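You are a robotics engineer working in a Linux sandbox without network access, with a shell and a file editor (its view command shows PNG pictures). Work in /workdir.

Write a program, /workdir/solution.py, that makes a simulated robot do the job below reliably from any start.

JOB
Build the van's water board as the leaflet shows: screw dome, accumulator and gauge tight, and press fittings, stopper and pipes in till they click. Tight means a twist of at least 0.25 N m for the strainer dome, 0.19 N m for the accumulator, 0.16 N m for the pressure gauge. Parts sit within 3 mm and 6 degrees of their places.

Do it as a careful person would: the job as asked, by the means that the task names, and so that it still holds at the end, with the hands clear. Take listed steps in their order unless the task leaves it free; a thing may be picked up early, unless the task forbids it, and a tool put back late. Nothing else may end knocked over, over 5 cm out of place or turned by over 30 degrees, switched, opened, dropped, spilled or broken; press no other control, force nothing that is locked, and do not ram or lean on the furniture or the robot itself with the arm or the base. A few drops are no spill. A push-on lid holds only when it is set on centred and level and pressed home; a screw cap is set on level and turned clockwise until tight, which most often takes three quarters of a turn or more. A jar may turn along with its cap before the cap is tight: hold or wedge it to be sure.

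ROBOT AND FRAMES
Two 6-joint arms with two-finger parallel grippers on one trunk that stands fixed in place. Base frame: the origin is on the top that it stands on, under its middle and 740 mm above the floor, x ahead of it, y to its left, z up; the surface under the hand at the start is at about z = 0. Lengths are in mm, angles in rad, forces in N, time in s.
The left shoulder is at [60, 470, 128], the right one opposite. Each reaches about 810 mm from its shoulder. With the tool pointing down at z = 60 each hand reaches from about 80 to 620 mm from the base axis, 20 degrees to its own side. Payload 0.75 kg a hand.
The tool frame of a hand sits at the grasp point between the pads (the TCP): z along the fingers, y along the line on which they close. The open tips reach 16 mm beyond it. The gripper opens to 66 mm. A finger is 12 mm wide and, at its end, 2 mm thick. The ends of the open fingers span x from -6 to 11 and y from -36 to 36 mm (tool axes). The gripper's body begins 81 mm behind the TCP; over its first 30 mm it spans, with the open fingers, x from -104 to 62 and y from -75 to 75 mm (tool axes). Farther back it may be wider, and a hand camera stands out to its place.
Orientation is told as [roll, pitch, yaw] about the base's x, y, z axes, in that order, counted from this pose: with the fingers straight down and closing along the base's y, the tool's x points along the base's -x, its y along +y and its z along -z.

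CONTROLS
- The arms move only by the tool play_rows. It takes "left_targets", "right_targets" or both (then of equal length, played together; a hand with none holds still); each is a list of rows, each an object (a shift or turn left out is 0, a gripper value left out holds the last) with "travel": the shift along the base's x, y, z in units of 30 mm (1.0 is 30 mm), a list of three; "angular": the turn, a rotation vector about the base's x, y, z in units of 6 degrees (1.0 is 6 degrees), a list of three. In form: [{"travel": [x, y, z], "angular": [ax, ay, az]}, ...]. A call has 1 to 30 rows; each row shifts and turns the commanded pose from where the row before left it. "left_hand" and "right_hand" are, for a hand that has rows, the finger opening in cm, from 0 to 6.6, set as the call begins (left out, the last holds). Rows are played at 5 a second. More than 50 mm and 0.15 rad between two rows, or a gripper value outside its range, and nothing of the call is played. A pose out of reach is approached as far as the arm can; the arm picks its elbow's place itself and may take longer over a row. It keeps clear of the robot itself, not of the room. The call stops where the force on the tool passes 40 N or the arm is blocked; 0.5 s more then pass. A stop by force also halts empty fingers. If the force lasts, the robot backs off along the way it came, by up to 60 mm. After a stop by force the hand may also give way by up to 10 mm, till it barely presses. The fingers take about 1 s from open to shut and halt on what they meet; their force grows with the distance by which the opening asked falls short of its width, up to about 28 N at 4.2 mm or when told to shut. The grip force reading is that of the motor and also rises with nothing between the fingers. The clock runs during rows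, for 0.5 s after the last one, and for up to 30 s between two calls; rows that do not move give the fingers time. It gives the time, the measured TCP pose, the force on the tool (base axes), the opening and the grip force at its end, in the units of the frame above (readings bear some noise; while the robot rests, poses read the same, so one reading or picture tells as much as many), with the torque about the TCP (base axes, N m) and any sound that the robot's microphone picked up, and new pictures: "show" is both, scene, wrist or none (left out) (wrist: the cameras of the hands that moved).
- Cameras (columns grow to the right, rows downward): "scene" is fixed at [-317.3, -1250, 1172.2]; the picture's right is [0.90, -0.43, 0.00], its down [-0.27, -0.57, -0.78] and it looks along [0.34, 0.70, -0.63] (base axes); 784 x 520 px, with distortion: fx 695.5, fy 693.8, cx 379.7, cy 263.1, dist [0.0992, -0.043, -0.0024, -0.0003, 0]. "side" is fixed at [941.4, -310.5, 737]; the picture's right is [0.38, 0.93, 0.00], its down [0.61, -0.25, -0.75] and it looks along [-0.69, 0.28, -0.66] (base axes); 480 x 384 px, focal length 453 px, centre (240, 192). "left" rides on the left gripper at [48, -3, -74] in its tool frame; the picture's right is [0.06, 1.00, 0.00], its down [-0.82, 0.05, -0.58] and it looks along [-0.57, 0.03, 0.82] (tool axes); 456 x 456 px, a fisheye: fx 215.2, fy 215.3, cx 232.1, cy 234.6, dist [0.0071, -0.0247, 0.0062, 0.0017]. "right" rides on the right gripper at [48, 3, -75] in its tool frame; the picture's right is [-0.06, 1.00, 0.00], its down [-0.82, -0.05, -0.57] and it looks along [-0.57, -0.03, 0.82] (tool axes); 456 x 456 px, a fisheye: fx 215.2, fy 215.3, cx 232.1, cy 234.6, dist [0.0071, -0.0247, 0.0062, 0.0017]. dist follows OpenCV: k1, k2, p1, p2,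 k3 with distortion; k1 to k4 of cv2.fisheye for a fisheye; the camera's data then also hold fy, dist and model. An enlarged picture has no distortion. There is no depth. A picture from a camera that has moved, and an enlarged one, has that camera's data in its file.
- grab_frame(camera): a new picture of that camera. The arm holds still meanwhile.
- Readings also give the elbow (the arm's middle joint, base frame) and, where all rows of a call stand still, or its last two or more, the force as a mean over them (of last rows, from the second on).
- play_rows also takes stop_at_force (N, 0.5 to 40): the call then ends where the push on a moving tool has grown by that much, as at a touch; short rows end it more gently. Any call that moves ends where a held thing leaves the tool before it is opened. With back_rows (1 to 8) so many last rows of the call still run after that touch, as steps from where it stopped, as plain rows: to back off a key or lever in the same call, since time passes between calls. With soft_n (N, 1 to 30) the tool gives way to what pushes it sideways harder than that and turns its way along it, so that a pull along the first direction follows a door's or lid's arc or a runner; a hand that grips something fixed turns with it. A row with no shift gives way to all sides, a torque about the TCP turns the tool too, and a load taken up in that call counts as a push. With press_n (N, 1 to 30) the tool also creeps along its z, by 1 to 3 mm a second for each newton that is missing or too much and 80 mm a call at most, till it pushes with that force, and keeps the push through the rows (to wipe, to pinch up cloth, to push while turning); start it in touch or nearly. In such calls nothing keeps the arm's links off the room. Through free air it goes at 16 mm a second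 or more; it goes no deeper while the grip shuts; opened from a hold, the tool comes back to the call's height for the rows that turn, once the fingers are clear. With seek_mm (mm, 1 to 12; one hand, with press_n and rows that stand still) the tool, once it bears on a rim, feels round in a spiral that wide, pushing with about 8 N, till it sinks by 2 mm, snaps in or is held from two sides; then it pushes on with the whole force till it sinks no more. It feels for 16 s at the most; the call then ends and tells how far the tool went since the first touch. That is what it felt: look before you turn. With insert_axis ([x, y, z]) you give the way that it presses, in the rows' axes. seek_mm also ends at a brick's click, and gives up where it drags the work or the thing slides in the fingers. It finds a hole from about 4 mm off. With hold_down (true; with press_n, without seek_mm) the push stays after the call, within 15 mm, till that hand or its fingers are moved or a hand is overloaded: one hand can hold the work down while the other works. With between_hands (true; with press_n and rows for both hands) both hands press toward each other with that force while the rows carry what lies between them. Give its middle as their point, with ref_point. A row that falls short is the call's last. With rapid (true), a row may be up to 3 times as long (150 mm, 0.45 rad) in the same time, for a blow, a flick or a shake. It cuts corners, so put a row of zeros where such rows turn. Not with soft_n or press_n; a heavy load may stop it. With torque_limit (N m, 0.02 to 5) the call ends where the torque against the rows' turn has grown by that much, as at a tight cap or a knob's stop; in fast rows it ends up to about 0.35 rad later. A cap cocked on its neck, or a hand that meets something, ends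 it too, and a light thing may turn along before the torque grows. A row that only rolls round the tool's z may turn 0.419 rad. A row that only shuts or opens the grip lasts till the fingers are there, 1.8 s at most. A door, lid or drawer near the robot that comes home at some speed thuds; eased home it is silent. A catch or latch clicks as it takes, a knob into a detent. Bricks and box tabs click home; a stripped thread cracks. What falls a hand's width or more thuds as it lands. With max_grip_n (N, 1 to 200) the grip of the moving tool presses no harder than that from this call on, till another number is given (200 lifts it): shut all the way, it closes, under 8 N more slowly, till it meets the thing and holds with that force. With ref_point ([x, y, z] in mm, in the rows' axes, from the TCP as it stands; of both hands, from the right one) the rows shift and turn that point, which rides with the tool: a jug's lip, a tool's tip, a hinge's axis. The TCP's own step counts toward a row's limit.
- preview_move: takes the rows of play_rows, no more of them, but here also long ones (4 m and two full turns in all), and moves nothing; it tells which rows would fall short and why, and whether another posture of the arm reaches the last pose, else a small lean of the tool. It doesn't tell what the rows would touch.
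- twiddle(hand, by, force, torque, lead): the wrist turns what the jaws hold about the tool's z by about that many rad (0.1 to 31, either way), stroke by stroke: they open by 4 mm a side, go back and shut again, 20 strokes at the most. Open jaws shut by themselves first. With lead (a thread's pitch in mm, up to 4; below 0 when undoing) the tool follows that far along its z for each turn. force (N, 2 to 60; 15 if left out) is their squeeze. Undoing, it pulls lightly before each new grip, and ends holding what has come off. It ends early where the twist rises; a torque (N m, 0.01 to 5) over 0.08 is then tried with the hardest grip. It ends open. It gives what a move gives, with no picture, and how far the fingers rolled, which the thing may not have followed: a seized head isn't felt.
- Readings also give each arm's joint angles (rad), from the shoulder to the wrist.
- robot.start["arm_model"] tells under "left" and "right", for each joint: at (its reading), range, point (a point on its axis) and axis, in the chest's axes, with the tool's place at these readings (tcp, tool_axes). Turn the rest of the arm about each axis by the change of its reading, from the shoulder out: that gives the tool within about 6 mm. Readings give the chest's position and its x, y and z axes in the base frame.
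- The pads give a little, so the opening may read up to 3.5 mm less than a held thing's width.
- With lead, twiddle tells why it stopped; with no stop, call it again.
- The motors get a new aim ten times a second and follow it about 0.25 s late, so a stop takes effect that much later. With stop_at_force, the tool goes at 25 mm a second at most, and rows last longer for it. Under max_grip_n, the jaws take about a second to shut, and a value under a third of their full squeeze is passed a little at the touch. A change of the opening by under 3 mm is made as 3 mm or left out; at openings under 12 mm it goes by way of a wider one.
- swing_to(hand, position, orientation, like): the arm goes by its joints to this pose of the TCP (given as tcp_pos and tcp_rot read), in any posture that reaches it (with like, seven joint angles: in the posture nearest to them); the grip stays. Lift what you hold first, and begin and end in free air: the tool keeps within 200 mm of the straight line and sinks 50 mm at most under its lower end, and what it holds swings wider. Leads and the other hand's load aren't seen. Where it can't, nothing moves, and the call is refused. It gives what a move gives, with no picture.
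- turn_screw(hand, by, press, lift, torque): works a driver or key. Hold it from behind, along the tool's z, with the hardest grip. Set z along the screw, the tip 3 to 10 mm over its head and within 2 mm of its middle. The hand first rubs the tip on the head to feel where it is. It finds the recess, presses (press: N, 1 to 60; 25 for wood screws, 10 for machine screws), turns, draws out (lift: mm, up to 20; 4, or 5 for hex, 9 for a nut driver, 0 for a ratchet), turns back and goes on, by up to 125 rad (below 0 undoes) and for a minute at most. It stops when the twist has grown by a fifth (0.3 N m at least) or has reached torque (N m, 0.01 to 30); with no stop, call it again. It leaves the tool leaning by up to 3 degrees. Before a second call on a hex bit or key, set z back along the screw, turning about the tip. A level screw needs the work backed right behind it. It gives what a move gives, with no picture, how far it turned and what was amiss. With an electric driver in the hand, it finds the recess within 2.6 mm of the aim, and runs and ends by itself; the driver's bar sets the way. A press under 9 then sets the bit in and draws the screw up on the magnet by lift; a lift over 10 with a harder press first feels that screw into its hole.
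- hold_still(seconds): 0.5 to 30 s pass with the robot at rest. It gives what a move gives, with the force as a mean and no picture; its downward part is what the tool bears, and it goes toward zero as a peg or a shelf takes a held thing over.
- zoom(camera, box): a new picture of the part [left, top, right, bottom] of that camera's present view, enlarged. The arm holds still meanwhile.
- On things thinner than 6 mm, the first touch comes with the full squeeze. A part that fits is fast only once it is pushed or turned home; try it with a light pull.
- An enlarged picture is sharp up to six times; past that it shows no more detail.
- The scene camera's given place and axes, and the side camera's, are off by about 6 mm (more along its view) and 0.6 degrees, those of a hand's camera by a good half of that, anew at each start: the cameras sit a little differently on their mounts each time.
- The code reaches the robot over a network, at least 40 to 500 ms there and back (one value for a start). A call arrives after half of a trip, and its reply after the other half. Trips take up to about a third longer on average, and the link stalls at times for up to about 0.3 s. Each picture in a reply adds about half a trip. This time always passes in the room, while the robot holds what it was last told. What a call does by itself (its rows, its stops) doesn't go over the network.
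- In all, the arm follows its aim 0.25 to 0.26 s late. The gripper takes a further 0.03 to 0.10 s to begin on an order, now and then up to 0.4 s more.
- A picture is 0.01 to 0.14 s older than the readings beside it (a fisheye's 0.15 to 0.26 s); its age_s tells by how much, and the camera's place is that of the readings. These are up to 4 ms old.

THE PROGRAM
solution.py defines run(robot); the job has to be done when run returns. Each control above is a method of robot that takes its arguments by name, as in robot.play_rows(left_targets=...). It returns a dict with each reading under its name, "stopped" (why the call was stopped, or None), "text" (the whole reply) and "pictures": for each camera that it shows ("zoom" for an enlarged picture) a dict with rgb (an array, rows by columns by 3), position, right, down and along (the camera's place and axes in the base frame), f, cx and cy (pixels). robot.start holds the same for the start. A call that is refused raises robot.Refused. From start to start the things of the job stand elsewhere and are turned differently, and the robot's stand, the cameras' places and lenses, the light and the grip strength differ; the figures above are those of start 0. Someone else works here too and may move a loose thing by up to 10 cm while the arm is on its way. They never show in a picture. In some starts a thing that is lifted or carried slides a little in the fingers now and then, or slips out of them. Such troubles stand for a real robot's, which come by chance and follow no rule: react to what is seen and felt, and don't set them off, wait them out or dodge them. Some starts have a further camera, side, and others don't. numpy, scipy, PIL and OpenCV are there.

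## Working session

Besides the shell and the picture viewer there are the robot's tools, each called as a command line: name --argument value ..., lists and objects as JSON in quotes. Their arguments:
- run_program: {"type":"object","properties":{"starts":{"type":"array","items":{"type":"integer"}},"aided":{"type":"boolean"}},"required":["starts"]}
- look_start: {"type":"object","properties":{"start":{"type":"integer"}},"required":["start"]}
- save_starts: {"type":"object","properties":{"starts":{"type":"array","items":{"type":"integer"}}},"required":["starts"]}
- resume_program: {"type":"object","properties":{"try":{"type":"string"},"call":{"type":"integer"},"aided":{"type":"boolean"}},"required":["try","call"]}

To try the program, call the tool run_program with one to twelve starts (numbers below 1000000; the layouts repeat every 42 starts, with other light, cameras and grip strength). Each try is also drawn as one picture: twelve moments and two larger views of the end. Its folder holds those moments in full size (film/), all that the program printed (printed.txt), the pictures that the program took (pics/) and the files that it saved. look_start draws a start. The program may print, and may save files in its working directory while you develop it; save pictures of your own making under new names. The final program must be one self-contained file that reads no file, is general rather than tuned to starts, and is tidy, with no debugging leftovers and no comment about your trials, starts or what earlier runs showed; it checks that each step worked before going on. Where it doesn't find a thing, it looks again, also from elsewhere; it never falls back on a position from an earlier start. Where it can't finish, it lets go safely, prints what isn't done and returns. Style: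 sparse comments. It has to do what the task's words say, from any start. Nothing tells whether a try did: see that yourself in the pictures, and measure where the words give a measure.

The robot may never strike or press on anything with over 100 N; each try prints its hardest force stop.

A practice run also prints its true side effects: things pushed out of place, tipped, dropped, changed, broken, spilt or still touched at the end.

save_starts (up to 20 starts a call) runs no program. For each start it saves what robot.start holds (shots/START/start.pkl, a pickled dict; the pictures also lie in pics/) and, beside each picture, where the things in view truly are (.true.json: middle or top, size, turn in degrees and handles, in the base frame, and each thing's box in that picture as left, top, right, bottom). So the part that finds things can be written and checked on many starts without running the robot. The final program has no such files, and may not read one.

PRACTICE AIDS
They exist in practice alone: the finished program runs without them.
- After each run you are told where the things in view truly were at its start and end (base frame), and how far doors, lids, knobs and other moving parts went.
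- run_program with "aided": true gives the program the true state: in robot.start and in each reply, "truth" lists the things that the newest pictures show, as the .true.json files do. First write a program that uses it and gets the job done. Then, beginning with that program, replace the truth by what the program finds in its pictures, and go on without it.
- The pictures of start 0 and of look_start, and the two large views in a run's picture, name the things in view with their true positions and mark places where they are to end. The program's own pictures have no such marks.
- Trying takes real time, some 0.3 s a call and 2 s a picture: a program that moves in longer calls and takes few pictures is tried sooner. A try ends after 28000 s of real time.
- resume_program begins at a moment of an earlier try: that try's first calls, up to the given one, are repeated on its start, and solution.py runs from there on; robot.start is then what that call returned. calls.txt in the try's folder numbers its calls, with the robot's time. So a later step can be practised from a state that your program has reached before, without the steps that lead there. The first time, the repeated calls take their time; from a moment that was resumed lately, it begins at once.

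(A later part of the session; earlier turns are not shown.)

```bash
cd /workdir; cat src/10_base.py src/20_shapes.py src/30_view.py
```

```text
"""Builds the van's water board. Lengths in mm, angles in rad; the world frame is that of the kit board."""
import contextlib
import copy
import itertools
import re
from typing import NamedTuple

import cv2
import numpy as np
from scipy.sparse.csgraph import dijkstra
from scipy.spatial import ConvexHull
from scipy.spatial.transform import Rotation

# ---------------------------------------------------------------- geometry

X, Y, Z = np.eye(3)


def unit(v):
    v = np.asarray(v, float)
    return v / (np.linalg.norm(v, axis=-1, keepdims=True) + 1e-12)


def norm(v):
    return np.linalg.norm(v, axis=-1)


def angle(a, b):
    return np.arccos(np.clip(np.sum(unit(a) * unit(b), -1), -1, 1))


def rot(v):
    v = np.array(v, float)
    return Rotation.from_rotvec(v.reshape(-1, 3)).as_matrix().reshape(v.shape + (3,))


def rotvec(R):
    return Rotation.from_matrix(R.reshape(-1, 3, 3)).as_rotvec().reshape(R.shape[:-1])


def grid(*axes):
    return np.stack(np.meshgrid(*axes, indexing="ij"), -1).reshape(-1, len(axes)).astype(float)


def compass(n):
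    return np.arange(n) * 2 * np.pi / n


def spin(axis, a):
    """Rotation matrices about one coordinate axis (0, 1 or 2)."""
    a = np.asarray(a, float)
    i, j = (axis + 1) % 3, (axis + 2) % 3
    R = np.zeros(a.shape + (3, 3))
    R[..., axis, axis] = 1
    R[..., i, i] = R[..., j, j] = np.cos(a)
    R[..., j, i] = np.sin(a)
    R[..., i, j] = -np.sin(a)
    return R


def between(a, b):
    """The shortest rotation that takes direction a to direction b."""
    axis = np.cross(a, b)
    if norm(axis) < 1e-9:
        axis = np.cross(a, X if abs(unit(a)[0]) < 0.9 else Y)
    return rot(unit(axis) * angle(a, b))


def pose(R, p):
    R, p = np.asarray(R, float), np.asarray(p, float)
    T = np.zeros(np.broadcast_shapes(R.shape[:-2], p.shape[:-1]) + (4, 4))
    T[..., :3, :3], T[..., :3, 3], T[..., 3, 3] = R, p, 1
    return T


def at(p, axis=Z):
    return pose(between(Z, np.asarray(axis, float)), p)


def shifted(T, d):
    return pose(T[..., :3, :3], T[..., :3, 3] + d)


def nudged(T, d):
    """T shifted by d[:3] and turned about its own origin by the rotation vector d[3:]."""
    return pose(rot(d[..., 3:]) @ T[..., :3, :3], T[..., :3, 3] + d[..., :3])


def gap(A, B):
    """The nudge that takes pose B to pose A."""
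    turn = A[..., :3, :3] @ np.swapaxes(B[..., :3, :3], -1, -2)
    return np.concatenate([A[..., :3, 3] - B[..., :3, 3], rotvec(turn)], -1)


def inv(T):
    return np.linalg.inv(T)


def apply(T, P):
    return np.asarray(P, float) @ np.swapaxes(T[..., :3, :3], -1, -2) + (
        T[:3, 3] if T.ndim == 2 else T[..., None, :3, 3])


# ---------------------------------------------------------------- shapes

def lit(colour, normal_z):
    return np.asarray(colour, float) * np.maximum(0.55 + 0.45 * np.asarray(normal_z), 0.42)[..., None]


def segment(a, b, step=1.0):
    n = max(int(norm(b - a) / step), 1)
    t = (np.arange(n)[:, None] + 0.5) / n
    return a + t * (b - a), np.tile((b - a) / n, (n, 1))


class Solid:
    """A shape with its pose T. Its skin is (points, normals, colours, areas) in its own frame."""
    opacity = 1.0

    def placed(self, T):
        other = copy.copy(self)
        other.T = T
        return other

    @property
    def centre(self):
        return apply(self.T, self.middle)

    @property
    def axis(self):
        return self.T[:3, 2]


class Hull(Solid):
    """A convex polyhedron. Holes are (x, y, radius) in its top; blur is how unsharp its edges are, in mm."""

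    def __init__(self, points, colour, holes=(), blur=0.0, T=None):
        self.points = np.asarray(points, float)
        self.colour, self.holes, self.blur = colour, holes, blur
        self.T = np.eye(4) if T is None else T
        planes = ConvexHull(self.points).equations
        self.planes = planes[np.unique(planes.round(4), axis=0, return_index=True)[1]]
        on = np.abs(self.points @ self.planes[:, :3].T + self.planes[:, 3]) < 1e-3
        lines = [segment(self.points[i], self.points[j])
                 for i, j in itertools.combinations(range(len(on)), 2) if (on[i] & on[j]).sum() > 1]
        self.lines = [np.concatenate(part) for part in zip(*lines)]
        self.middle = self.points.mean(0)
        self.reach = norm(self.points - self.middle).max()

    def edges(self, eye):
        return self.lines

    def cast(self, eye, rays):
        speed = rays @ self.planes[:, :3].T
        t = -(self.planes[:, :3] @ eye + self.planes[:, 3]) / np.where(np.abs(speed) < 1e-12, 1e-12, speed)
        entry = np.where(speed < -1e-12, t, -np.inf)
        face, depth = entry.argmax(1), entry.max(1)
        hit = (depth > 0) & (depth < np.where(speed < -1e-12, np.inf, t).min(1))
        spot = eye + rays * np.where(hit, depth, 0)[:, None]
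        for x, y, radius in self.holes:
            hit &= np.hypot(spot[:, 0] - x, spot[:, 1] - y) > radius
        return np.where(hit, depth, np.inf), self.planes[face, :3], np.tile(self.colour, (len(rays), 1))

    def distance(self, P):
        return (P @ self.planes[:, :3].T + self.planes[:, 3]).max(-1)

    def skin(self, step):
        span = np.arange(-self.reach, self.reach, step)
        points, normals = [], []
        for plane in self.planes:
            foot = self.middle - plane[:3] * (plane[:3] @ self.middle + plane[3])
            face = apply(at(foot, plane[:3]), grid(span, span, [0]))
            points.append(face[self.distance(face) < 1e-3])
            normals.append(np.tile(plane[:3], (len(points[-1]), 1)))
        points = np.concatenate(points)
        return points, np.concatenate(normals), np.tile(self.colour, (len(points), 1)), np.full(len(points), step ** 2)


class Box(Hull):
    def __init__(self, xs, ys, zs, colour, **more):
        super().__init__(list(itertools.product(xs, ys, zs)), colour, **more)
        self.half = np.ptp(self.points, axis=0) / 2

    def distance(self, P):
        beyond = np.abs(P - self.middle) - self.half
        distance = norm(np.maximum(beyond, 0)) + np.minimum(beyond.max(-1), 0)
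        for x, y, radius in self.holes:
            distance = np.maximum(distance, radius - np.hypot(P[..., 0] - x, P[..., 1] - y))
        return distance


class Lathe(Solid):
    """A body turned about its z. The profile lists (radius, z, colour of the face that ends there),
    and runs outward along the underside, up the outside and inward over the top."""

    def __init__(self, profile, T=None, blur=0.0):
        self.r, self.z = np.array([p[:2] for p in profile], float).T
        self.colours = np.array([p[2] for p in profile[1:]], float)
        self.T, self.blur = T, blur
        self.normals = unit(np.c_[np.diff(self.z), -np.diff(self.r)])
        self.middle = Z * (self.z.min() + self.z.max()) / 2
        self.reach = np.hypot(self.r, self.z - self.middle[2]).max()
        self.radius, self.length = self.r.max(), self.z.max()
        self.points = grid((-self.radius, self.radius), (-self.radius, self.radius), (self.z.min(), self.length))

    def edges(self, eye):
        lines = []
        for r, z in zip(self.r, self.z):
            if r > 0:
                n = int(12 * r) + 8
                a = compass(n)
                lines.append((np.c_[r * np.cos(a), r * np.sin(a), np.full(n, z)],
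                              np.c_[-np.sin(a), np.cos(a), np.zeros(n)] * 2 * np.pi * r / n))
        for r0, z0, r1, z1 in zip(self.r, self.z, self.r[1:], self.z[1:]):
            if z0 != z1:
                c = (r0 - (r1 - r0) / (z1 - z0) * (z0 - eye[2])) / (np.hypot(eye[0], eye[1]) + 1e-9)
                for sign in (1, -1) if abs(c) < 1 else ():
                    out = spin(2, np.arctan2(eye[1], eye[0]) + sign * np.arccos(c)) @ X
                    lines.append(segment(out * r0 + Z * z0, out * r1 + Z * z1, 0.5))
        return [np.concatenate(part) for part in zip(*lines)]

    def cast(self, eye, rays):
        nr, nz = self.normals.T
        level = nr * self.r[:-1] + nz * self.z[:-1] - nz * eye[2]
        rise = rays[:, 2:] * nz
        a = nr ** 2 * (rays[:, :2] ** 2).sum(1)[:, None] - rise ** 2
        b = nr ** 2 * (rays[:, :2] @ eye[:2])[:, None] + level * rise
        c = nr ** 2 * (eye[:2] @ eye[:2]) - level ** 2
        root = np.where(nr == 0, 0, b * b - a * c)
        a = np.where(np.abs(a) < 1e-12, 1e-12, a)
        length = np.hypot(np.diff(self.r), np.diff(self.z))
        depths = np.full(a.shape, np.inf)
        for sign in (1, -1):
            t = (sign * np.sqrt(np.maximum(root, 0)) - b) / a
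            dr = np.hypot(eye[0] + t * rays[:, :1], eye[1] + t * rays[:, 1:2]) - self.r[:-1]
            dz = eye[2] + t * rays[:, 2:] - self.z[:-1]
            along = dz * nr - dr * nz
            hit = (root >= 0) & (t > 0) & (along >= 0) & (along <= length) & (np.abs(dr * nr + dz * nz) < 1e-3)
            depths = np.minimum(depths, np.where(hit, t, np.inf))
        face, depth = depths.argmin(1), depths.min(1)
        out = unit(eye[:2] + rays[:, :2] * np.minimum(depth, 1e6)[:, None])
        return depth, np.c_[out * nr[face, None], nz[face]], self.colours[face]

    def distance(self, P):
        dr = np.hypot(P[..., :1], P[..., 1:2]) - self.r[:-1]
        dz = P[..., 2:] - self.z[:-1]
        er, ez = np.diff(self.r), np.diff(self.z)
        t = np.clip((dr * er + dz * ez) / (er ** 2 + ez ** 2), 0, 1)
        crossings = ((dz > 0) != (dz > ez)) & (dr < dz * er / np.where(ez == 0, 1, ez))
        return np.hypot(dr - t * er, dz - t * ez).min(-1) * np.where(crossings.sum(-1) % 2, -1, 1)

    def skin(self, step, rims=False):
        rings = []
        for k, (nr, nz) in enumerate(self.normals):
            ends = np.array([self.r[k:k + 2], self.z[k:k + 2]]).T
            spots, widths = segment(*ends, step)
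            for r, z in np.r_[spots[:-1] + widths[:-1] / 2, ends[1:]] if rims else spots:
                a = compass(int(2 * np.pi * r / step) + 3) + len(rings)
                c, s, one = np.cos(a), np.sin(a), np.ones(len(a))
                rings.append((np.c_[r * c, r * s, z * one], np.c_[nr * c, nr * s, nz * one],
                              np.outer(one, self.colours[k]), one * 2 * np.pi * r * norm(widths[0]) / len(a)))
        return [np.concatenate(part) for part in zip(*rings)]


def nearest(solids, P, cap):
    """The distance from each point to the nearest solid, as far as it is under cap."""
    flat = P.reshape(-1, 3)
    x, y, z = np.ascontiguousarray(flat.T)
    distance = np.full(len(flat), float(cap))
    lowest, highest = np.array([(v.min(), v.max()) for v in (x, y, z)]).T
    for solid in solids:
        corners = apply(solid.T, solid.points)
        low, high = corners.min(0) - cap, corners.max(0) + cap
        if (low < highest).all() and (high > lowest).all():
            near = np.flatnonzero((z < high[2]) & (z > low[2]) & (x > low[0]) & (x < high[0])
                                  & (y > low[1]) & (y < high[1]))
            local = (flat[near] - solid.T[:3, 3]) @ solid.T[:3, :3]
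            distance[near] = np.minimum(distance[near], solid.distance(local))
    return distance.reshape(P.shape[:-1])


def cast(solids, eye, rays):
    """Depth, colour and index of the solid that each ray meets first."""
    depth, colour, owner = np.full(len(rays), np.inf), np.zeros((len(rays), 3)), np.full(len(rays), -1)
    for k, solid in sorted(enumerate(solids), key=lambda item: -item[1].opacity):
        to_middle = solid.centre - eye
        ahead = np.maximum(rays @ to_middle, 0)
        near = np.flatnonzero(to_middle @ to_middle - ahead ** 2 <= solid.reach ** 2)
        if len(near):
            R = solid.T[:3, :3]
            d, normal, paint = solid.cast((eye - solid.T[:3, 3]) @ R, rays[near] @ R)
            first = d < depth[near]
            near = near[first]
            depth[near], owner[near] = d[first], k
            colour[near] += solid.opacity * (lit(paint[first], normal[first] @ R[2]) - colour[near])
    return depth, colour, owner


# ---------------------------------------------------------------- pictures

PIXEL_ORIGIN = 0.5
FISHEYE_RIM = 1.085
EDGE_WORTH = 0.1
RANDOM = np.random.default_rng(0)


class View:
    """A picture with its lens and the camera's pose T (columns: right, down, along, position)."""

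    def __init__(self, picture):
        self.rgb = np.asarray(picture["rgb"], np.float32)
        self.white = np.full(3, 255.0)
        self.focal = np.array([picture["f"], picture.get("fy", picture["f"])], float)
        self.centre = np.array([picture["cx"], picture["cy"]], float) - PIXEL_ORIGIN
        self.dist = picture.get("dist")
        self.fisheye = picture.get("model") == "fisheye"
        axes = np.array([picture["right"], picture["down"], picture["along"]], float).T
        self.T = pose(Rotation.from_matrix(axes).as_matrix(), picture["position"])
        self.usable = np.ones(self.rgb.shape[:2], np.float32)
        if self.fisheye:
            rows, columns = np.indices(self.usable.shape)
            self.usable *= np.hypot(columns - self.centre[0], rows - self.centre[1]) < FISHEYE_RIM * self.focal[0]

    @property
    def eye(self):
        return self.T[:3, 3]

    def bend(self, t):
        k = self.dist
        return 1 + t * t * (k[0] + t * t * (k[1] + t * t * (k[2] + t * t * k[3])))

    def distort(self, ab):
        if self.dist is None:
            return ab
        k1, k2, p1, p2, k3 = self.dist
        a, b = ab[..., 0], ab[..., 1]
        rr = a * a + b * b
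        scale = 1 + rr * (k1 + rr * (k2 + rr * k3))
        return np.stack([a * scale + 2 * p1 * a * b + p2 * (rr + 2 * a * a),
                         b * scale + p1 * (rr + 2 * b * b) + 2 * p2 * a * b], -1)

    def lens(self, P):
        """Pixels of points given in the camera's frame."""
        if self.fisheye:
            r = np.hypot(P[..., :1], P[..., 1:2]) + 1e-9
            t = np.minimum(np.arctan2(r, P[..., 2:]), 1.5)
            return self.centre + self.focal * P[..., :2] * (t * self.bend(t) / r)
        ab = P[..., :2] / np.maximum(P[..., 2:], 1e-3)
        return self.centre + self.focal * self.distort(ab if self.dist is None else np.clip(ab, -1.3, 1.3))

    def project(self, P):
        return self.lens((P - self.eye) @ self.T[:3, :3])

    def rays(self, uv):
        seen = (np.asarray(uv, float) - self.centre) / self.focal
        if self.fisheye:
            t = r = norm(seen)[..., None] + 1e-9
            for _ in range(6):
                t = r / self.bend(np.minimum(t, 1.3))
            local = np.concatenate([seen / r * np.sin(t), np.cos(t)], -1)
        else:
            ab = seen
            for _ in range(8):
                ab = ab + seen - self.distort(ab)
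            local = unit(np.concatenate([ab, np.ones_like(ab[..., :1])], -1))
        return local @ self.T[:3, :3].T

    def render(self, solids, step):
        """Images of the solids' depth, colour and index, cast at every step-th pixel."""
        height, width = self.usable.shape
        rows, columns = (np.arange(n // step) * step + (step - 1) / 2 for n in (height, width))
        depth, colour, owner = cast(solids, self.eye, self.rays(grid(rows, columns)[:, ::-1]))
        image = np.c_[np.minimum(depth, 1e4), owner, colour].reshape(len(rows), -1, 5).astype(np.float32)
        sharp = cv2.resize(image[..., :2], (width, height), interpolation=cv2.INTER_NEAREST)
        return sharp[..., 0], cv2.resize(image[..., 2:], (width, height)), sharp[..., 1].astype(int)

    def hide(self, solids):
        self.usable = self.usable * cv2.erode(np.float32(self.render(solids, 3)[0] >= 1e4), np.ones((7, 7)))

    def probes(self, scene, step):
        """Pixels that should show the kit board or its margin, with their points and colours."""
        uv = grid(*(np.arange(3, n, step) for n in self.usable.shape[::-1]))
        uv = uv[sample(self.usable, uv) > 0.99]
        rays = self.rays(uv)
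        depth, colour, _ = cast(scene, self.eye, rays)
        points = self.eye + rays * np.minimum(depth, 1e4)[:, None]
        near = BOARD.distance(points) < 55
        return uv[near], points[near], colour[near]

    def balance(self, scene):
        uv, _, colour = self.probes(scene, 9)
        if len(uv) > 20:
            gain = np.median(colour / (sample(self.rgb, uv) + 1), 0).astype(np.float32)
            self.rgb, self.white = self.rgb * gain, self.white * gain


def sample(image, uv, how=cv2.INTER_LINEAR):
    flat = np.asarray(uv, np.float32).reshape(-1, 2)
    padded = np.zeros((len(flat) // 1024 + 1, 1024, 2), np.float32)
    padded.reshape(-1, 2)[:len(flat)] = flat
    values = cv2.remap(image, padded, None, how).reshape((-1,) + image.shape[2:])
    return values[:len(flat)].reshape(np.shape(uv)[:-1] + image.shape[2:])


class Edges:
    """Points on the edges of some solids that a view should show, and where its picture has them."""

    def __init__(self, view, solids, scene, search, spacing=3.0, contrast=22.0):
        self.view = view
        points, steps, owner = [], [], []
        for k, solid in enumerate(solids):
            p, step = solid.edges(apply(inv(solid.T), view.eye))
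            points.append(apply(solid.T, p))
            steps.append(step @ solid.T[:3, :3].T)
            owner.append(np.full(len(p), k))
        points, steps, owner = map(np.concatenate, (points, steps, owner))
        uv = view.project(points)
        along = view.project(points + steps) - uv
        run = np.cumsum(np.minimum(norm(along), spacing)) // spacing
        keep = np.flatnonzero((np.diff(run, prepend=0) > 0) & (sample(view.usable, uv) > 0.99))
        points, owner, uv, along = points[keep], owner[keep], uv[keep], unit(along[keep])
        normal = along[:, ::-1] * [1, -1]

        sides = uv[:, None] + normal[:, None] * np.array([-1.6, -0.06, 0.06, 1.6])[:, None]
        depth, colour, _ = cast(scene, view.eye, view.rays(sides.reshape(-1, 2)))
        depth, colour = depth.reshape(-1, 4), np.minimum(colour, view.white).reshape(-1, 4, 3)
        step = colour[:, 2] - colour[:, 1]
        clutter = norm(colour[:, 1] - colour[:, 0]) + norm(colour[:, 3] - colour[:, 2])
        distance = norm(points - view.eye)
        good = (depth[:, 1:3].max(1) > distance - 0.5) & (depth.min(1) > 0.8 * distance - 5)
        good &= (norm(step) > contrast) & (clutter < 0.6 * norm(step)) & np.isfinite(depth).all(1)
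        self.points, self.owner, self.normal = points[good], owner[good], normal[good]
        blur = np.array([s.blur for s in solids])[self.owner] * view.focal[0] / distance[good]
        self.sigma = np.hypot(0.3, blur)
        self.match(uv[good], along[good], colour[good, 0], colour[good, 3], search)

    def match(self, uv, along, before, after, search):
        offsets = np.arange(-search - 2, search + 2.1, 0.5)
        line = uv[:, None] + self.normal[:, None] * offsets[:, None]
        profile = sum(sample(self.view.rgb, line + k * along[:, None], cv2.INTER_CUBIC) for k in (-1, 0, 1)) / 3
        usable = sample(self.view.usable, line) > 0.99
        step = after - before
        size = norm(step)[:, None]
        level = np.einsum("nsc,nc->ns", profile, unit(step))
        slope = level[:, 5:-3] - level[:, 3:-5] + 0.5 * (level[:, 6:-2] - level[:, 2:-6])
        wrong = norm(profile[:, :-8] - before[:, None]) ** 2 + norm(profile[:, 8:] - after[:, None]) ** 2
        score = np.minimum(slope / size, 0.6) / (1 + wrong / (60 + 0.3 * size) ** 2)
        score *= (usable[:, :-8] & usable[:, 8:]) * (1 - 0.3 * (offsets[4:-4] / search) ** 2)
        peak = (slope[:, 1:-1] >= slope[:, :-2]) & (slope[:, 1:-1] > slope[:, 2:]) & (slope[:, 1:-1] > 8)
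        score = np.where(peak, score[:, 1:-1], 0)
        rows, best = np.arange(len(uv)), score.argmax(1)
        a, b, c = (slope[rows, best + k] for k in range(3))
        shift = offsets[5:-5][best] + 0.25 * np.clip((a - c) / np.minimum(a - 2 * b + c, -1e-6), -1, 1)
        self.seen = uv + self.normal * shift[:, None]
        self.weight = np.clip(score[rows, best] * 4 - 0.15, 0, 1)

    def error(self, points=None):
        uv = self.view.project(self.points if points is None else points)
        return np.sum((uv - self.seen) * self.normal, -1)

    def gradient(self, points, pivot):
        """Change of the error as the points shift and turn about the pivot."""
        by_shift = ((self.error(points + 0.01 * np.eye(3)[:, None]) - self.error(points)) / 0.01).T
        return np.c_[by_shift, np.cross(points - pivot, by_shift)]

    def trust(self, error, scale):
        return self.weight / self.sigma ** 2 / (1 + (error / np.hypot(scale, self.sigma)) ** 2) ** 2


def climb(score, mean, spread, rounds, batch):
    """Maximises a score over parameter vectors by the cross-entropy method; spread is a covariance."""
    for _ in range(rounds):
        tries = RANDOM.multivariate_normal(mean, spread, batch, check_valid="ignore")
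        tries[0] = mean
        best = tries[np.argsort(-score(tries))[:batch // 7]]
        spread = 0.7 * (best - mean).T @ (best - mean) / len(best) + 0.15 * spread
        mean = best.mean(0)
    return mean


def align_camera(view, scene, spread):
    """Brings view.T near the truth by matching colours."""
    def features(rgb):
        log = np.log(rgb + 10.0)
        light = log.mean(-1)
        return np.stack([light * 1.2, (log[..., 0] - log[..., 2]) * 2, (log[..., 1] - light) * 3], -1).astype(np.float32)

    def agreement(nudges):
        seen = sample(image, view.lens(apply(inv(nudged(view.T, nudges)), points)))
        valid, error = seen[..., 3] > 0.99, seen[..., :3] - features(colour)
        error -= ((error * valid[..., None]).sum(1) / (valid.sum(1)[:, None] + 1))[:, None]
        return (valid / (1 + (error ** 2).sum(-1) / 0.09)).sum(1) / (valid.sum(1) + 0.1 * len(points))

    _, points, colour = view.probes(scene, 7)
    image = np.dstack([features(cv2.GaussianBlur(view.rgb, (0, 0), 2)), view.usable])
    if len(points) > 50:
        view.T = nudged(view.T, climb(agreement, np.zeros(6), spread, 10, 200))


def locate_camera(view, solids, scene, prior, searches):
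    """Fits view.T to the solids' edges. Gives the share of edges found and the fit's information matrix."""
    first = view.T
    for search in searches:
        edges = Edges(view, solids, scene, search, spacing=4.0)
        if len(edges.points) < 30:
            return 0.0, np.zeros((6, 6))
        for scale in np.geomspace(search * 0.7, max(search * 0.15, 0.6), 6):
            error, J = edges.error(), -edges.gradient(edges.points, view.eye)
            weighted = J.T * edges.trust(error, scale) * EDGE_WORTH
            step = np.linalg.solve(weighted @ J + prior, -weighted @ error - prior @ gap(view.T, first))
            view.T = nudged(view.T, step)
    found = (np.abs(edges.error()) < 0.6 + edges.sigma) & (edges.weight > 0)
    return found.mean(), weighted @ J
```

```bash
cd /workdir; cat src/40_world.py src/50_find.py
```

```text
# ---------------------------------------------------------------- the kit

BENCH, MAT, WOOD, GREY = (165, 163, 162), (105, 120, 140), (205, 158, 110), (150, 149, 150)
WHITE, BLACK, DARK, STEM, MESH = (236, 231, 225), (66, 65, 65), (33, 33, 34), (129, 130, 134), (165, 165, 167)
BLUE, GREEN, RED, ORANGE, YELLOW = (66, 97, 173), (68, 135, 86), (200, 61, 61), (220, 123, 70), (238, 208, 80)
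BRASS, DULL_BRASS, LABEL, GLASS, GLASS_WALL = (205, 160, 62), (135, 101, 43), (88, 116, 187), (182, 208, 219), (135, 154, 163)

MAT_TOP, RACK_TOP, PLATE_TOP, PORT_TOP = 9.0, 29.0, 27.0, 55.0
COLOURS = {"blue": BLUE, "green": GREEN, "red": RED}
PORTS = {"blue": (294, 108), "green": (294, 36), "red": (294, -36), "spare": (294, -108)}
STRAINER, TANK_BOSS, GAUGE_BOSS = (382, 108), (382, 0), (382, -105)


def drilled(xs, ys, zs, colour, holes, depth, wall):
    """A box and the linings of the chamfered holes in its top."""
    linings = [Lathe([(r + 1, 0), (r, -1, colour), (r, -depth, wall), (0, -depth, lit(wall, 0))], at([x, y, zs[1]]))
               for x, y, r in holes]
    return [Box(xs, ys, zs, colour, holes=[(x, y, r + 1) for x, y, r in holes])], linings


def boss(place, outer, inner):
    return Lathe([(outer, PLATE_TOP), (outer, PORT_TOP, (250, 175, 40)), (inner + 1, PORT_TOP, BRASS),
                  (inner, PORT_TOP - 1, BRASS), (inner, PORT_TOP - 14, (160, 95, 15)),
                  (0, PORT_TOP - 14, (110, 70, 10))], at([*place, 0]), blur=0.3)


TABLE = Box((-75, 725), (-600, 600), (-200, 0), BENCH)
BOARD = Box((190, 470), (-430, 430), (0, MAT_TOP - 0.02), (160, 125, 95))
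DRILLED, LININGS = (sum(column, []) for column in zip(
    drilled((387, 433), (225, 380), (MAT_TOP, RACK_TOP), WHITE, [(410, 250, 10.7), (410, 355, 7.1)], 19, STEM),
    drilled((250, 280), (-413, -197), (MAT_TOP, RACK_TOP), WHITE, [(265, -215 - 60 * k, 6.5) for k in range(4)], 19,
            STEM),
    drilled((365, 395), (-390, -210), (MAT_TOP, RACK_TOP), WHITE, [(380, -230 - 70 * k, 6.5) for k in range(3)], 19,
            STEM),
    drilled((278, 310), (-135, 135), (PLATE_TOP, PORT_TOP), GREY, [(*p, 6.3) for p in PORTS.values()], 16, BLACK)))
PAINT = [Box((190, 470), (-430, 430), (MAT_TOP - 0.02, MAT_TOP), MAT, blur=0.3)] + [
    Box((267.3, 271.8), (y - 21.2, y + 21.2), (PLATE_TOP, PLATE_TOP + 0.02), COLOURS.get(name, BLACK), blur=0.2)
    for name, (_, y) in PORTS.items()]
MANIFOLD = [
    Box((250.8, 429.3), (-159.7, 159.7), (MAT_TOP, PLATE_TOP), WOOD, blur=0.8),
    boss(TANK_BOSS, 17.9, 10.4),
    boss(GAUGE_BOSS, 12.9, 6.9),
    Lathe([(27.9, PLATE_TOP), (27.9, 48.8, BLACK), (20.2, 48.8, BLACK), (20.2, 61, BLACK),
           (15.5, 61, (75, 73, 73)), (15.5, 51, DARK), (0, 51, BLACK)], at([*STRAINER, 0]), blur=0.2),
    Lathe([(0, -138), (6, -138, WHITE), (6, 160, WHITE), (0, 160, WHITE)], at([382, 0, 38.2], Y), blur=0.5),
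    Lathe([(6, 305), (6, 370, WHITE)], at([0, -150, 38.2], X), blur=0.5)]
RAILS = [Box((x - 2.9, x + 2.9), (220, 280), (MAT_TOP, 17), WHITE, blur=0.5) for x in (309, 341)]
STOPS = [Box(340 + sx * np.array(xs), sy * np.array(ys), (MAT_TOP, 19), BLACK)
         for sx in (1, -1) for sy in (1, -1) for xs, ys in (((91, 99), (137, 169)), ((67, 99), (161, 169)))]
WALL = Box((735, 900), (-900, 900), (0, 450), BENCH)

GROUND = [TABLE, BOARD] + DRILLED + MANIFOLD + RAILS + STOPS
SCENERY = GROUND + LININGS + PAINT
LANDMARKS = DRILLED + LININGS + PAINT + MANIFOLD + RAILS


class Part(Lathe):
    """A part of the kit, with its origin at the end that goes in. Its pose T is None until it is found.
    rests: the tilts at which it can lie; key: a colour that shows on it in any of them."""

    def __init__(self, name, profile, key, rests, opacity=1.0):
        super().__init__(profile)
        self.name, self.key, self.rests, self.opacity = name, key, np.radians(rests), opacity
        self.kind = name.split()[-1]
        self.seen = self.fast = self.done = False
        self.key_heights = {0.8 * min(self.radius, self.length), self.radius, min(self.length, 60), min(self.length, 79)}
        skin = self.skin(self.reach / 6)
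        outer = self.distance(skin[0] + skin[1] * 100) > 95
        self.coat = [values[outer] for values in skin]
        self.shell = self.skin(self.reach / 7, rims=True)[0]


def painted(*runs):
    """A profile from runs of a colour followed by the points that bear it."""
    return [(r, z, colour) for colour, *points in runs for r, z in points]


def fitting(name):
    return Part(f"{name} fitting", painted(
        (STEM, (0, 0), (4.8, 0), (6, 1.2), (6, 18)),
        (COLOURS[name], (11.9, 18), (11.9, 31.5), (10.8, 36.8), (11.9, 42), (11.9, 56), (9.4, 56)),
        (STEM, (9.4, 60), (7.3, 60), (6.3, 59)), (DARK, (6.3, 42), (0, 42))), COLOURS[name], (90, 90, 90, 0, 180))


def pipe(name):
    return Part(f"{name} pipe", painted(
        (COLOURS[name], (0, 0), (4.8, 0), (5.9, 1.2), (5.9, 68)),
        (YELLOW, (7.5, 68), (7.5, 79), (6.5, 80), (0, 80))), YELLOW, (0, 0, 0, 90, 90, 160))


def kit():
    """The parts, the plainest to see first."""
    return [
        Part("accumulator", painted(
            (DULL_BRASS, (0, 0), (8.6, 0), (9.7, 1), (9.7, 12.4), (14.2, 12.4), (14.2, 20.5)),
            (WHITE, (19.7, 20.5), (24.1, 23), (28, 29.4), (28, 53.2)), (LABEL, (28, 82.8)),
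            (WHITE, (28, 99.2), (25, 110), (16.1, 117), (4, 119.7)), (BLACK, (4, 129), (0, 129))), LABEL, (0, 92, 92, 103)),
        Part("seal", painted((ORANGE, (21.8, 0), (27, 0), (27, 4), (21.8, 4), (21.8, 0))), ORANGE, (0, 0, 45, 85)),
        Part("screen", painted(
            (YELLOW, (0, 0), (14, 0), (15, 1), (15, 6), (14.3, 6)), (MESH, (14.3, 38)),
            (YELLOW, (15, 38), (15, 43), (14, 44), (0, 44))), YELLOW, (0, 90)),
        *map(fitting, COLOURS), *map(pipe, COLOURS),
        Part("gauge", painted(
            (DULL_BRASS, (0, 0), (5.2, 0), (6.2, 1), (6.2, 12), (9.8, 12), (9.8, 24.2)),
            (BLACK, (19.5, 24.2), (21, 25.7), (21, 44.5), (18.8, 46)), (WHITE, (0, 46))), BLACK, (0, 58, 90, 180)),
        Part("stopper", painted((BLACK, (0, 0), (4.7, 0), (5.9, 1.2), (5.9, 18), (11, 18), (11, 34.8), (9.8, 36), (0, 36))),
             BLACK, (90, 90, 180, 0)),
        Part("dome", painted(
            (GLASS, (0, 47), (22, 47)), (GLASS_WALL, (22, 0), (26, 0), (26, 45.5)), ((160, 175, 182), (22, 49.3)),
            (GLASS, (0, 49.3))), GLASS, (0, 0, 17, 17, 90, 180), opacity=0.5)]


# ---------------------------------------------------------------- finding things

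def survey_heights():
    eye = np.array([330, 0, 2e4])
    rays = unit(grid(np.arange(0, 720, 2), np.arange(-600, 600, 2), [0]) - eye)
    heights = eye[2] + rays[:, 2] * np.minimum(cast(GROUND, eye, rays)[0], -eye[2] / rays[:, 2])
    return cv2.erode(np.float32(heights).reshape(360, 600), np.ones((3, 3)))


HEIGHTS = survey_heights()


def ground(P):
    return sample(HEIGHTS, (P[..., 1::-1] + [600, 0]) / 2, cv2.INTER_NEAREST)


def posed(part, middle, heading, tilt):
    R = spin(2, heading) @ spin(1, tilt)
    return pose(R, middle - R @ part.middle)


def dropped(part, T):
    shell = apply(T, part.shell)
    return shifted(T, Z * (ground(shell) - shell[..., 2]).max(-1)[..., None])


def tone(rgb):
    return np.log(np.asarray(rgb, np.float32) + 25)


def split(tones):
    light = tones @ np.full(3, 1 / 3, np.float32)
    return light, np.sqrt((tones - light[..., None]) ** 2 @ np.ones(3, np.float32))


class Evidence:
    """A view compared with the known scene: what is odd in it may be explained by a further thing.
    Veils are solids whose looks are not known."""

    def __init__(self, view, scene, veils):
        self.view = view
        depth, colour, owner = view.render(scene + veils, 2)
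        valid = view.usable * cv2.erode(np.float32((owner >= 0) & (owner < len(scene))), np.ones((5, 5)))
        seen = tone(cv2.GaussianBlur(view.rgb, (0, 0), 0.8))
        difference = seen - tone(np.minimum(colour, view.white))
        light, hue = split(difference)
        weight = (valid * np.exp(-(hue / 0.08) ** 2 - (light / 0.25) ** 2))[..., None]
        sums = cv2.GaussianBlur(cv2.resize(np.dstack([weight * difference, weight]), None, fx=0.125, fy=0.125,
                                           interpolation=cv2.INTER_AREA), (0, 0), 6)
        lighting = cv2.resize(sums[..., :3] / (sums[..., 3:] + 0.02), valid.shape[::-1])
        difference -= lighting
        for k in np.flatnonzero(np.bincount(owner[valid > 0]) > 1500):
            difference[owner == k] -= np.median(difference[(owner == k) & (valid > 0)][::5], 0).clip(-0.2, 0.2)
        light, hue = split(difference)
        odd = np.log1p((light / np.where(light > 0, 0.09, 0.25)) ** 2 + (hue / (0.05 + 0.1 * split(tone(colour))[1])) ** 2)
        odd = cv2.morphologyEx(np.float32(np.minimum(odd, 3)), cv2.MORPH_OPEN, np.ones((3, 3)))
        self.seen = np.dstack([seen - lighting, odd])
        self.behind = np.dstack([colour, depth * valid])

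    def support(self, points, colours, opacity=1.0):
        """How much better these colours fit the picture at these points than the backdrop does, and where they show."""
        uv = self.view.project(points)
        seen, behind = sample(self.seen, uv), sample(self.behind, uv, cv2.INTER_NEAREST)
        shown = behind[..., 3] > norm(points - self.view.eye) - 3
        model = tone(np.minimum(behind[..., :3] + opacity * (colours - behind[..., :3]), self.view.white))
        light, hue = split(seen[..., :3] - model)
        wrong = np.log1p((light / 0.3 / opacity) ** 2 + (hue / (0.08 + 0.3 * split(model)[1]) / opacity) ** 2)
        return shown * (seen[..., 3] - 0.5 - np.minimum(wrong, 3) * (0.3 + 0.7 * seen[..., 3] / 3)), shown

    def weigh(self, thing, poses):
        """The support for a thing at each of these poses and the area that shows of it, in pixels."""
        points, normals, colours, areas = thing.coat
        points, normals = apply(poses, points), normals @ np.swapaxes(poses[:, :3, :3], 1, 2)
        sight = self.view.eye - points
        which, spot = np.nonzero(np.einsum("nki,nki->nk", sight, normals) > 0)
        points, normals, sight = points[which, spot], normals[which, spot], sight[which, spot]
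        pixels = areas[spot] * (sight * normals).sum(1) * self.view.focal[0] ** 2 / np.maximum(norm(sight), 50) ** 3
        return np.array([np.bincount(which, pixels * value, len(poses))
                         for value in self.support(points, lit(colours[spot], normals[:, 2]), thing.opacity)])


def weigh(thing, poses, evidence):
    return sum((e.weigh(thing, poses) for e in evidence), np.zeros((2, len(poses))))


def likely_places(part, evidence, count):
    """Places where the part's key colour shows in the views."""
    xs, ys = np.arange(20, 700, 5), np.arange(-590, 590, 5)
    floor = grid(xs, ys, [0])
    floor[:, 2] = np.minimum(ground(floor), RACK_TOP)
    heat = -np.inf
    for height in part.key_heights:
        support, shown = np.sum([e.support(floor + Z * height, lit(part.key, 0.7), part.opacity) for e in evidence], 0)
        level = np.float32(support / (shown + 1)).reshape(len(xs), -1)
        heat = np.maximum(heat, cv2.GaussianBlur(np.maximum(level, 0), (0, 0), part.radius / 8).ravel())
    places = []
    while len(places) < count and heat.max() > 0.02:
        places.append(floor[heat.argmax()])
        heat[norm(floor - places[-1]) < 1.5 * part.radius + 15] = 0
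    return places


def search_near(part, place, evidence, spread):
    """A few poses near a place at which the part explains the views best."""
    def from_numbers(v):
        return posed(part, v[..., :3], v[..., 3], v[..., 4])

    def score(v):
        poses = from_numbers(v)
        sunk = dropped(part, poses)[:, 2, 3] - poses[:, 2, 3]
        support = weigh(part, poses, evidence)[0]
        return support - np.abs(support) * (sunk / 15) ** 2

    probe = dropped(part, posed(part, place, np.zeros(1), np.ones(1)))
    evidence = sorted(evidence, key=lambda e: -e.weigh(part, probe)[1, 0])[:4]
    n = 500
    tries = np.c_[place + RANDOM.normal(0, spread, (n, 3)), RANDOM.uniform(0, 2 * np.pi, n), RANDOM.choice(part.rests, n)]
    tries[:, :3] = apply(dropped(part, from_numbers(tries)), part.middle[None])[:, 0]
    tries = tries[np.argsort(-score(tries))]
    found = []
    for _ in range(4):
        found.append(from_numbers(climb(score, tries[0], np.diag([4, 4, 2, 0.25, 0.1]) ** 2, 6, 70)))
        if np.divide(*weigh(part, found[0][None], evidence)[:, 0] + [0, 1]) < 0.1:
            return []
        axes = from_numbers(tries)[:, :3, 2]
        tries = tries[np.argsort(angle(axes, axes[0]) < 1.0, kind="stable")]
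    return found


def refine(thing, views, scene, spread, searches=(4, 2, 2)):
    """Fits thing.T to its edges in the views; spread is the covariance of its present pose.
    Gives the share of edges found."""
    first, prior, bias = thing.T, inv(spread), looseness(thing, 0.3, 0.008)
    for search in searches:
        start = thing.T
        edges = [Edges(view, [thing], scene + [thing], search, spacing=2.0, contrast=22 * thing.opacity) for view in views]
        for scale in np.geomspace(search * 0.7, max(search * 0.15, 0.8), 5):
            curvature, slope, found = prior, prior @ gap(thing.T, first), []
            for e in edges:
                points = apply(thing.T @ inv(start), e.points)
                error, J = e.error(points), e.gradient(points, thing.T[:3, 3])
                weighted = J.T * e.trust(error, scale) * EDGE_WORTH
                weighted = inv(np.eye(6) + weighted @ J @ bias) @ weighted
                curvature, slope = curvature + weighted @ J, slope + weighted @ error
                leeway = 0.5 + e.sigma + 0.3 * e.view.focal[0] / norm(points - e.view.eye)
                found += list((np.abs(error) < leeway) & (e.weight > 0))
            thing.T = nudged(thing.T, -np.linalg.solve(curvature, slope))
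    return sum(found) / (len(found) + 5)


def looseness(thing, shift, turn, pivot=None):
    """The covariance of a thing's pose if it may shift, and turn about a pivot, by these amounts."""
    lever = np.eye(6)
    lever[:3, 3:] = np.cross(np.eye(3), thing.T[:3, 3] - (thing.centre if pivot is None else pivot)).T
    return lever @ np.diag(np.r_[np.ones(3) * shift, np.ones(3) * turn] ** 2) @ lever.T
```

```bash
cd /workdir; cat src/70_cell.py
```

```text
# ---------------------------------------------------------------- the work cell

LEAFLET = Hull([(x, y, z) for x, z in ((0, 0), (135, 266), (140, 266), (193, 0)) for y in (-210, 210)], WHITE, blur=1.0)
LEAFLET.coat = [values[LEAFLET.skin(14)[1][:, 0] < -0.5] for values in LEAFLET.skin(14)]
ANY_LEAFLET = Hull([(x, y, z) for x, z in ((480, 0), (615, 266), (735, 266), (735, 0)) for y in (-400, 400)], WHITE)
# Places (x, distance from the middle, z), tilts and rolls of a hand that looks over its half of the bench.
SURVEY = [(340, 90, 210, 0.25, 0.9), (190, 130, 200, 0, -0.5), (230, 300, 190, -0.25, 0.7),
          (490, 250, 230, 0.2, -1.2), (470, 440, 210, 0, 1.5), (290, 430, 190, -0.1, 0)]


class Fit(NamedTuple):
    merit: float
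    share: float
    support: float
    T: np.ndarray


class Cell:
    """What is known about the bench, and the moves and looks that keep to it."""

    def __init__(self, robot):
        self.robot = robot
        self.state = dict(robot.start, sounds=[])
        self.arms = [Arm(robot, name, self.state) for name in ("left", "right")]
        self.parts = {part.name: part for part in kit()}
        self.leaflet = None

    def other(self, arm):
        return self.arms[arm is self.arms[0]]

    def fixtures(self):
        mast = np.mean([arm.errors[9:12] for arm in self.arms], 0) * [1, 1, 0]
        return ([FOOT.placed(at(arm.shoulder * [1, 1, 0])) for arm in self.arms]
                + [MAST.placed(at(mast)), POLE.placed(at(mast + Z * 60, (-0.35, 0, 1)))])

    def known(self, but=()):
        return [part for part in self.parts.values() if part.T is not None and part not in but]

    def scene(self, but=()):
        return SCENERY + self.fixtures() + self.known(but) + ([self.leaflet] if self.leaflet else [])

    def obstacles(self, but=()):
        return GROUND + [WALL, self.leaflet or ANY_LEAFLET] + self.fixtures() + self.known(but)

    def look(self, arm, picture=None):
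        """A picture from the arm's camera, placed by the board's edges; it also improves the arm's model."""
        view = View(picture or self.robot.grab_frame(camera=arm.name)["pictures"][arm.name])
        (expected,), (J,) = arm.camera(arm.q[None])
        doubt = J @ arm.doubt @ J.T + np.diag((2 * MODEL_NOISE) ** 2)
        view.T = expected
        view.hide(arm.hand_solids() + arm.link_solids() + self.other(arm).solids())
        scene = self.scene()
        unsure = np.trace(doubt[:3, :3]) + 250 ** 2 * np.trace(doubt[3:, 3:]) > 5 ** 2
        for widen in (1, 2, 1) if unsure else (0, 16):
            view.T = expected
            if widen:
                align_camera(view, scene, doubt * widen)
            view.balance(scene)
            view.share, information = locate_camera(view, LANDMARKS, scene, inv(doubt * max(widen, 4)),
                                                    (10, 6, 3, 2) if widen else (5, 2))
            if view.share > 0.55 and (widen or norm(view.eye - expected[:3, 3]) < 3.5):
                arm.calibrate(view.T, information)
                break
        view.T = arm.camera(arm.q[None])[0][0]
        if arm.held:
            arm.held.T = arm.T @ arm.hold
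        return view

    def evidence(self, views, but=()):
        veils = self.fixtures() + self.known(but) + ([self.leaflet] if self.leaflet else [])
        return [Evidence(view, SCENERY, veils) for view in views]

    def find_leaflet(self, views):
        def from_numbers(v):
            return pose(spin(2, v[..., 2]), v * [1, 1, 0])

        evidence = self.evidence(views)
        leaflet = LEAFLET.placed(from_numbers(climb(lambda v: weigh(LEAFLET, from_numbers(v), evidence)[0],
                                                    [505, 0, 0], np.diag([20, 90, 0.04]) ** 2, 8, 56)))
        if refine(leaflet, views, self.scene(), looseness(leaflet, [9, 9, 1], [0.002, 0.002, 0.04]), (8, 4, 3)) > 0.2:
            self.leaflet = leaflet

    def find(self, part, views, places=None):
        """Looks for the part in the views, near the places or anywhere. Tells whether it was found."""
        evidence = self.evidence(views, but=[part])
        poses = np.array([T for place in places or likely_places(part, evidence, 5 if part.key == YELLOW else 3)
                          for T in search_near(part, place, evidence, 0.2 * part.reach)]).reshape(-1, 4, 4)
        rough = weigh(part, poses, evidence)[0]
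        fits = []
        for k in np.argsort(-rough)[:6]:
            if rough[k] > 0.5 * rough.max():
                guess = part.placed(poses[k])
                best = sorted(evidence, key=lambda e: -e.weigh(part, poses[k][None])[1, 0])[:5]
                fits.append(self.fit(part, poses[k], best, looseness(guess, 4, 0.15), (4, 2, 2)))
        return self.accept(part, fits)

    def fit(self, part, T, evidence, spread, searches):
        guess = part.placed(T)
        share = refine(guess, [e.view for e in evidence], self.scene(but=[part]), spread, searches)
        support, area = weigh(part, guess.T[None], evidence)[:, 0]
        twins = [twin for twin in self.parts.values() if twin.kind == part.kind and twin is not part]
        share *= all(weigh(twin, guess.T[None], evidence)[0, 0] <= support for twin in twins)
        sunk = max(dropped(part, guess.T)[2, 3] - guess.T[2, 3] - 2, 0) * (guess.centre[2] < 45)
        return Fit(support / np.sqrt(area + 1) * share ** 2 / (1 + min(sunk, 6) / 3), share,
                   support / (area + 50) / part.opacity ** 1.5, guess.T)

    def accept(self, part, fits):
        best = max(fits, key=lambda fit: fit.merit, default=None)
        part.seen = best is not None and best.share > 0.4 and best.support > 0.5
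        if part.seen:
            part.T = best.T
        return part.seen

    def track(self, part, views, shift=2.0, turn=0.05, also=()):
        """Tells whether the part is about where it was, or at one of the other poses, and sharpens its pose."""
        evidence, spread = self.evidence(views, but=[part]), looseness(part, shift, turn)
        return self.accept(part, [self.fit(part, T, evidence, spread, (10, 5, 2, 2)) for T in (part.T, *also)])

    def measure(self, arm, views):
        """Finds how the held part sits in the fingers, in which it may have slid or swung."""
        def slid(v):
            return arm.T @ nudged(np.eye(4), v @ np.eye(6)[[0, 2, 4]]) @ arm.hold

        part = arm.held
        evidence = self.evidence(views, but=[part])
        to_world = np.kron(np.eye(2), arm.T[:3, :3])
        spread = to_world @ looseness(part.placed(arm.hold), [2, 0.7, 2], [0.015, 0.06, 0.015], np.zeros(3)) @ to_world.T
        best = self.fit(part, part.T, evidence, spread, (10, 5, 2, 2))
        if best.share < 0.5:
            slide = climb(lambda v: weigh(part, slid(v), evidence)[0], np.zeros(3), np.diag([5, 5, 0.25]) ** 2, 6, 70)
            far = self.fit(part, slid(slide), evidence, spread, (10, 5, 2, 2))
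            if far.share > 0.62 and far.merit > 2 * max(best.merit, 0):
                best = far
        if best.share < 0.25 * part.opacity ** 2:
            raise Trouble("it does not show in the hand")
        if best.share > 0.35 and best.support > 0.3:
            part.T, arm.hold = best.T, inv(arm.T) @ best.T

    def survey(self):
        """Looks over the whole bench and finds the loose parts."""
        views = []
        for arm in self.arms:
            self.park(self.other(arm))
            for x, y, z, tilt, roll in SURVEY[::-arm.sign]:
                place = np.array([x, -arm.sign * y, z]) + RANDOM.uniform(-20, 20, 3) * [1, 1, 0] * bool(self.leaflet)
                with contextlib.suppress(Trouble):
                    self.travel(arm, arm.solve(aim(place, arm.heading(place), tilt, -arm.sign * roll))[0])
                    views.append(self.look(arm))
        if not self.leaflet:
            self.find_leaflet(views)
        loose = [part for part in self.parts.values() if not part.done]
        for part in loose:
            part.T = None
        for part in loose:
            self.find(part, views)

    def inspect(self, arm, place, distance, views, but=()):
        """Adds to the views a picture of the place, if it can take one from a new side."""
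        heading, dip, away = grid(compass(16), (0.5, 0.7, 0.9, 1.1, 1.3), distance + np.array([0, 40, 90])).T
        sight = spin(2, heading) @ spin(1, dip) @ X
        eyes = place - sight * away[:, None]
        tools = aim(eyes, heading, np.pi / 2 - dip - 0.25)
        q, slack = arm.solve(shifted(tools, -tools[:, :3, :3] @ arm.mount[:3, 3]))
        cost = away / 100 + sum(2 * (sight @ unit(place - view.eye)) ** 2 for view in views) + norm(q - arm.q) / 10
        usable = (slack > 0.05) & (eyes[:, 2] > 0.85 * distance)
        screens = self.other(arm).solids() + self.obstacles(but)
        for k in np.flatnonzero(usable)[np.argsort(cost[usable])]:
            depth = cast(screens, eyes[k], unit(place + grid((-10, 10), (-10, 10), (0, 20)) - eyes[k]))[0]
            if (depth > away[k] - 25).mean() > 0.7 and arm.room(q[k:k + 1], screens + self.known(), 25)[0] > 22:
                with contextlib.suppress(Trouble):
                    self.travel(arm, q[k])
                    return views + [self.look(arm)]
        return views

    def search(self, part):
        """Looks for a part again: first round the place where it was last, then everywhere."""
        if part.T is not None:
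            place, views = np.r_[part.centre[:2], 25], []
            arm = min(self.arms, key=lambda arm: norm(arm.shoulder - place))
            self.park(self.other(arm))
            arm.grip(OPEN)
            for distance in (260, 260, 230):
                views = self.inspect(arm, place, distance, views, but=[part])
            if views and self.find(part, views):
                return
        self.survey()
        if not part.seen:
            raise Trouble("it is not to be seen")

    def route(self, arm, goal):
        """Joint stations that lead the arm to the goal clear of everything, or None."""
        obstacles = self.obstacles(but=[arm.held]) + self.other(arm).solids()
        start = arm.q
        ends = arm.room(np.array([start, goal]), obstacles, 25)

        def free(stations):
            stations = [start, *stations]
            way = np.concatenate([np.linspace(a, b, int(norm((b - a) * [30, 30, 25, 12, 12, 7])) + 2)
                                  for a, b in zip(stations, stations[1:])])
            tools = arm.tool(way)
            places, wrists = tools[:, :3, 3], backed(tools, HAND)[:, :3, 3]
            outreach = norm((wrists - arm.shoulder)[:, :2])
            if outreach.min() < min(110, outreach[0], outreach[-1]) - 15:
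                return False
            need = np.minimum(20, np.min([end - 1 + 0.15 * norm(places - p) for end, p in zip(ends, places[[0, -1]])], 0))
            return all((arm.room(way[k::4], obstacles, 21) >= need[k::4]).all()
                       for k in range(min(4, len(way))))

        def raised(q, by):
            return q + by * np.array([0, -1, 0, 0, 0, 0])

        plans = [[goal]] + [[raised(start, a), raised(goal, b), goal]
                            for a, b in sorted(itertools.product((0, 0.15, 0.3, 0.5), repeat=2), key=sum)[1:]]
        for spread in np.linspace(0.1, 0.7, 80):
            shares = np.sort(RANDOM.uniform(-0.2, 1.2, (2, 6)).clip(0, 1), axis=0)
            detour = start + shares * (goal - start) + RANDOM.normal(0, spread, (2, 6)) * [0.5, 0.5, 0.5, 1, 1, 0]
            plans.append([*np.clip(raised(detour, spread), JOINT_LOW, JOINT_HIGH), goal])
        return next(filter(free, plans), None)

    def travel(self, arm, goal, tries=3):
        stations = self.route(arm, np.clip(goal, JOINT_LOW, JOINT_HIGH))
        if stations is None:
            raise Trouble(f"no clear way for the {arm.name} arm")
        try:
            arm.follow(stations, step=28 if arm.held else 38)
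        except FellShort:
            if tries == 1:
                raise
            self.travel(arm, goal, tries - 1)

    def park(self, arm):
        home = np.array([-0.1, -0.25, 1.5, 0, 1.7, arm.q[5]])
        if np.abs(arm.q - home).max() > 0.25:
            self.travel(arm, home)
```

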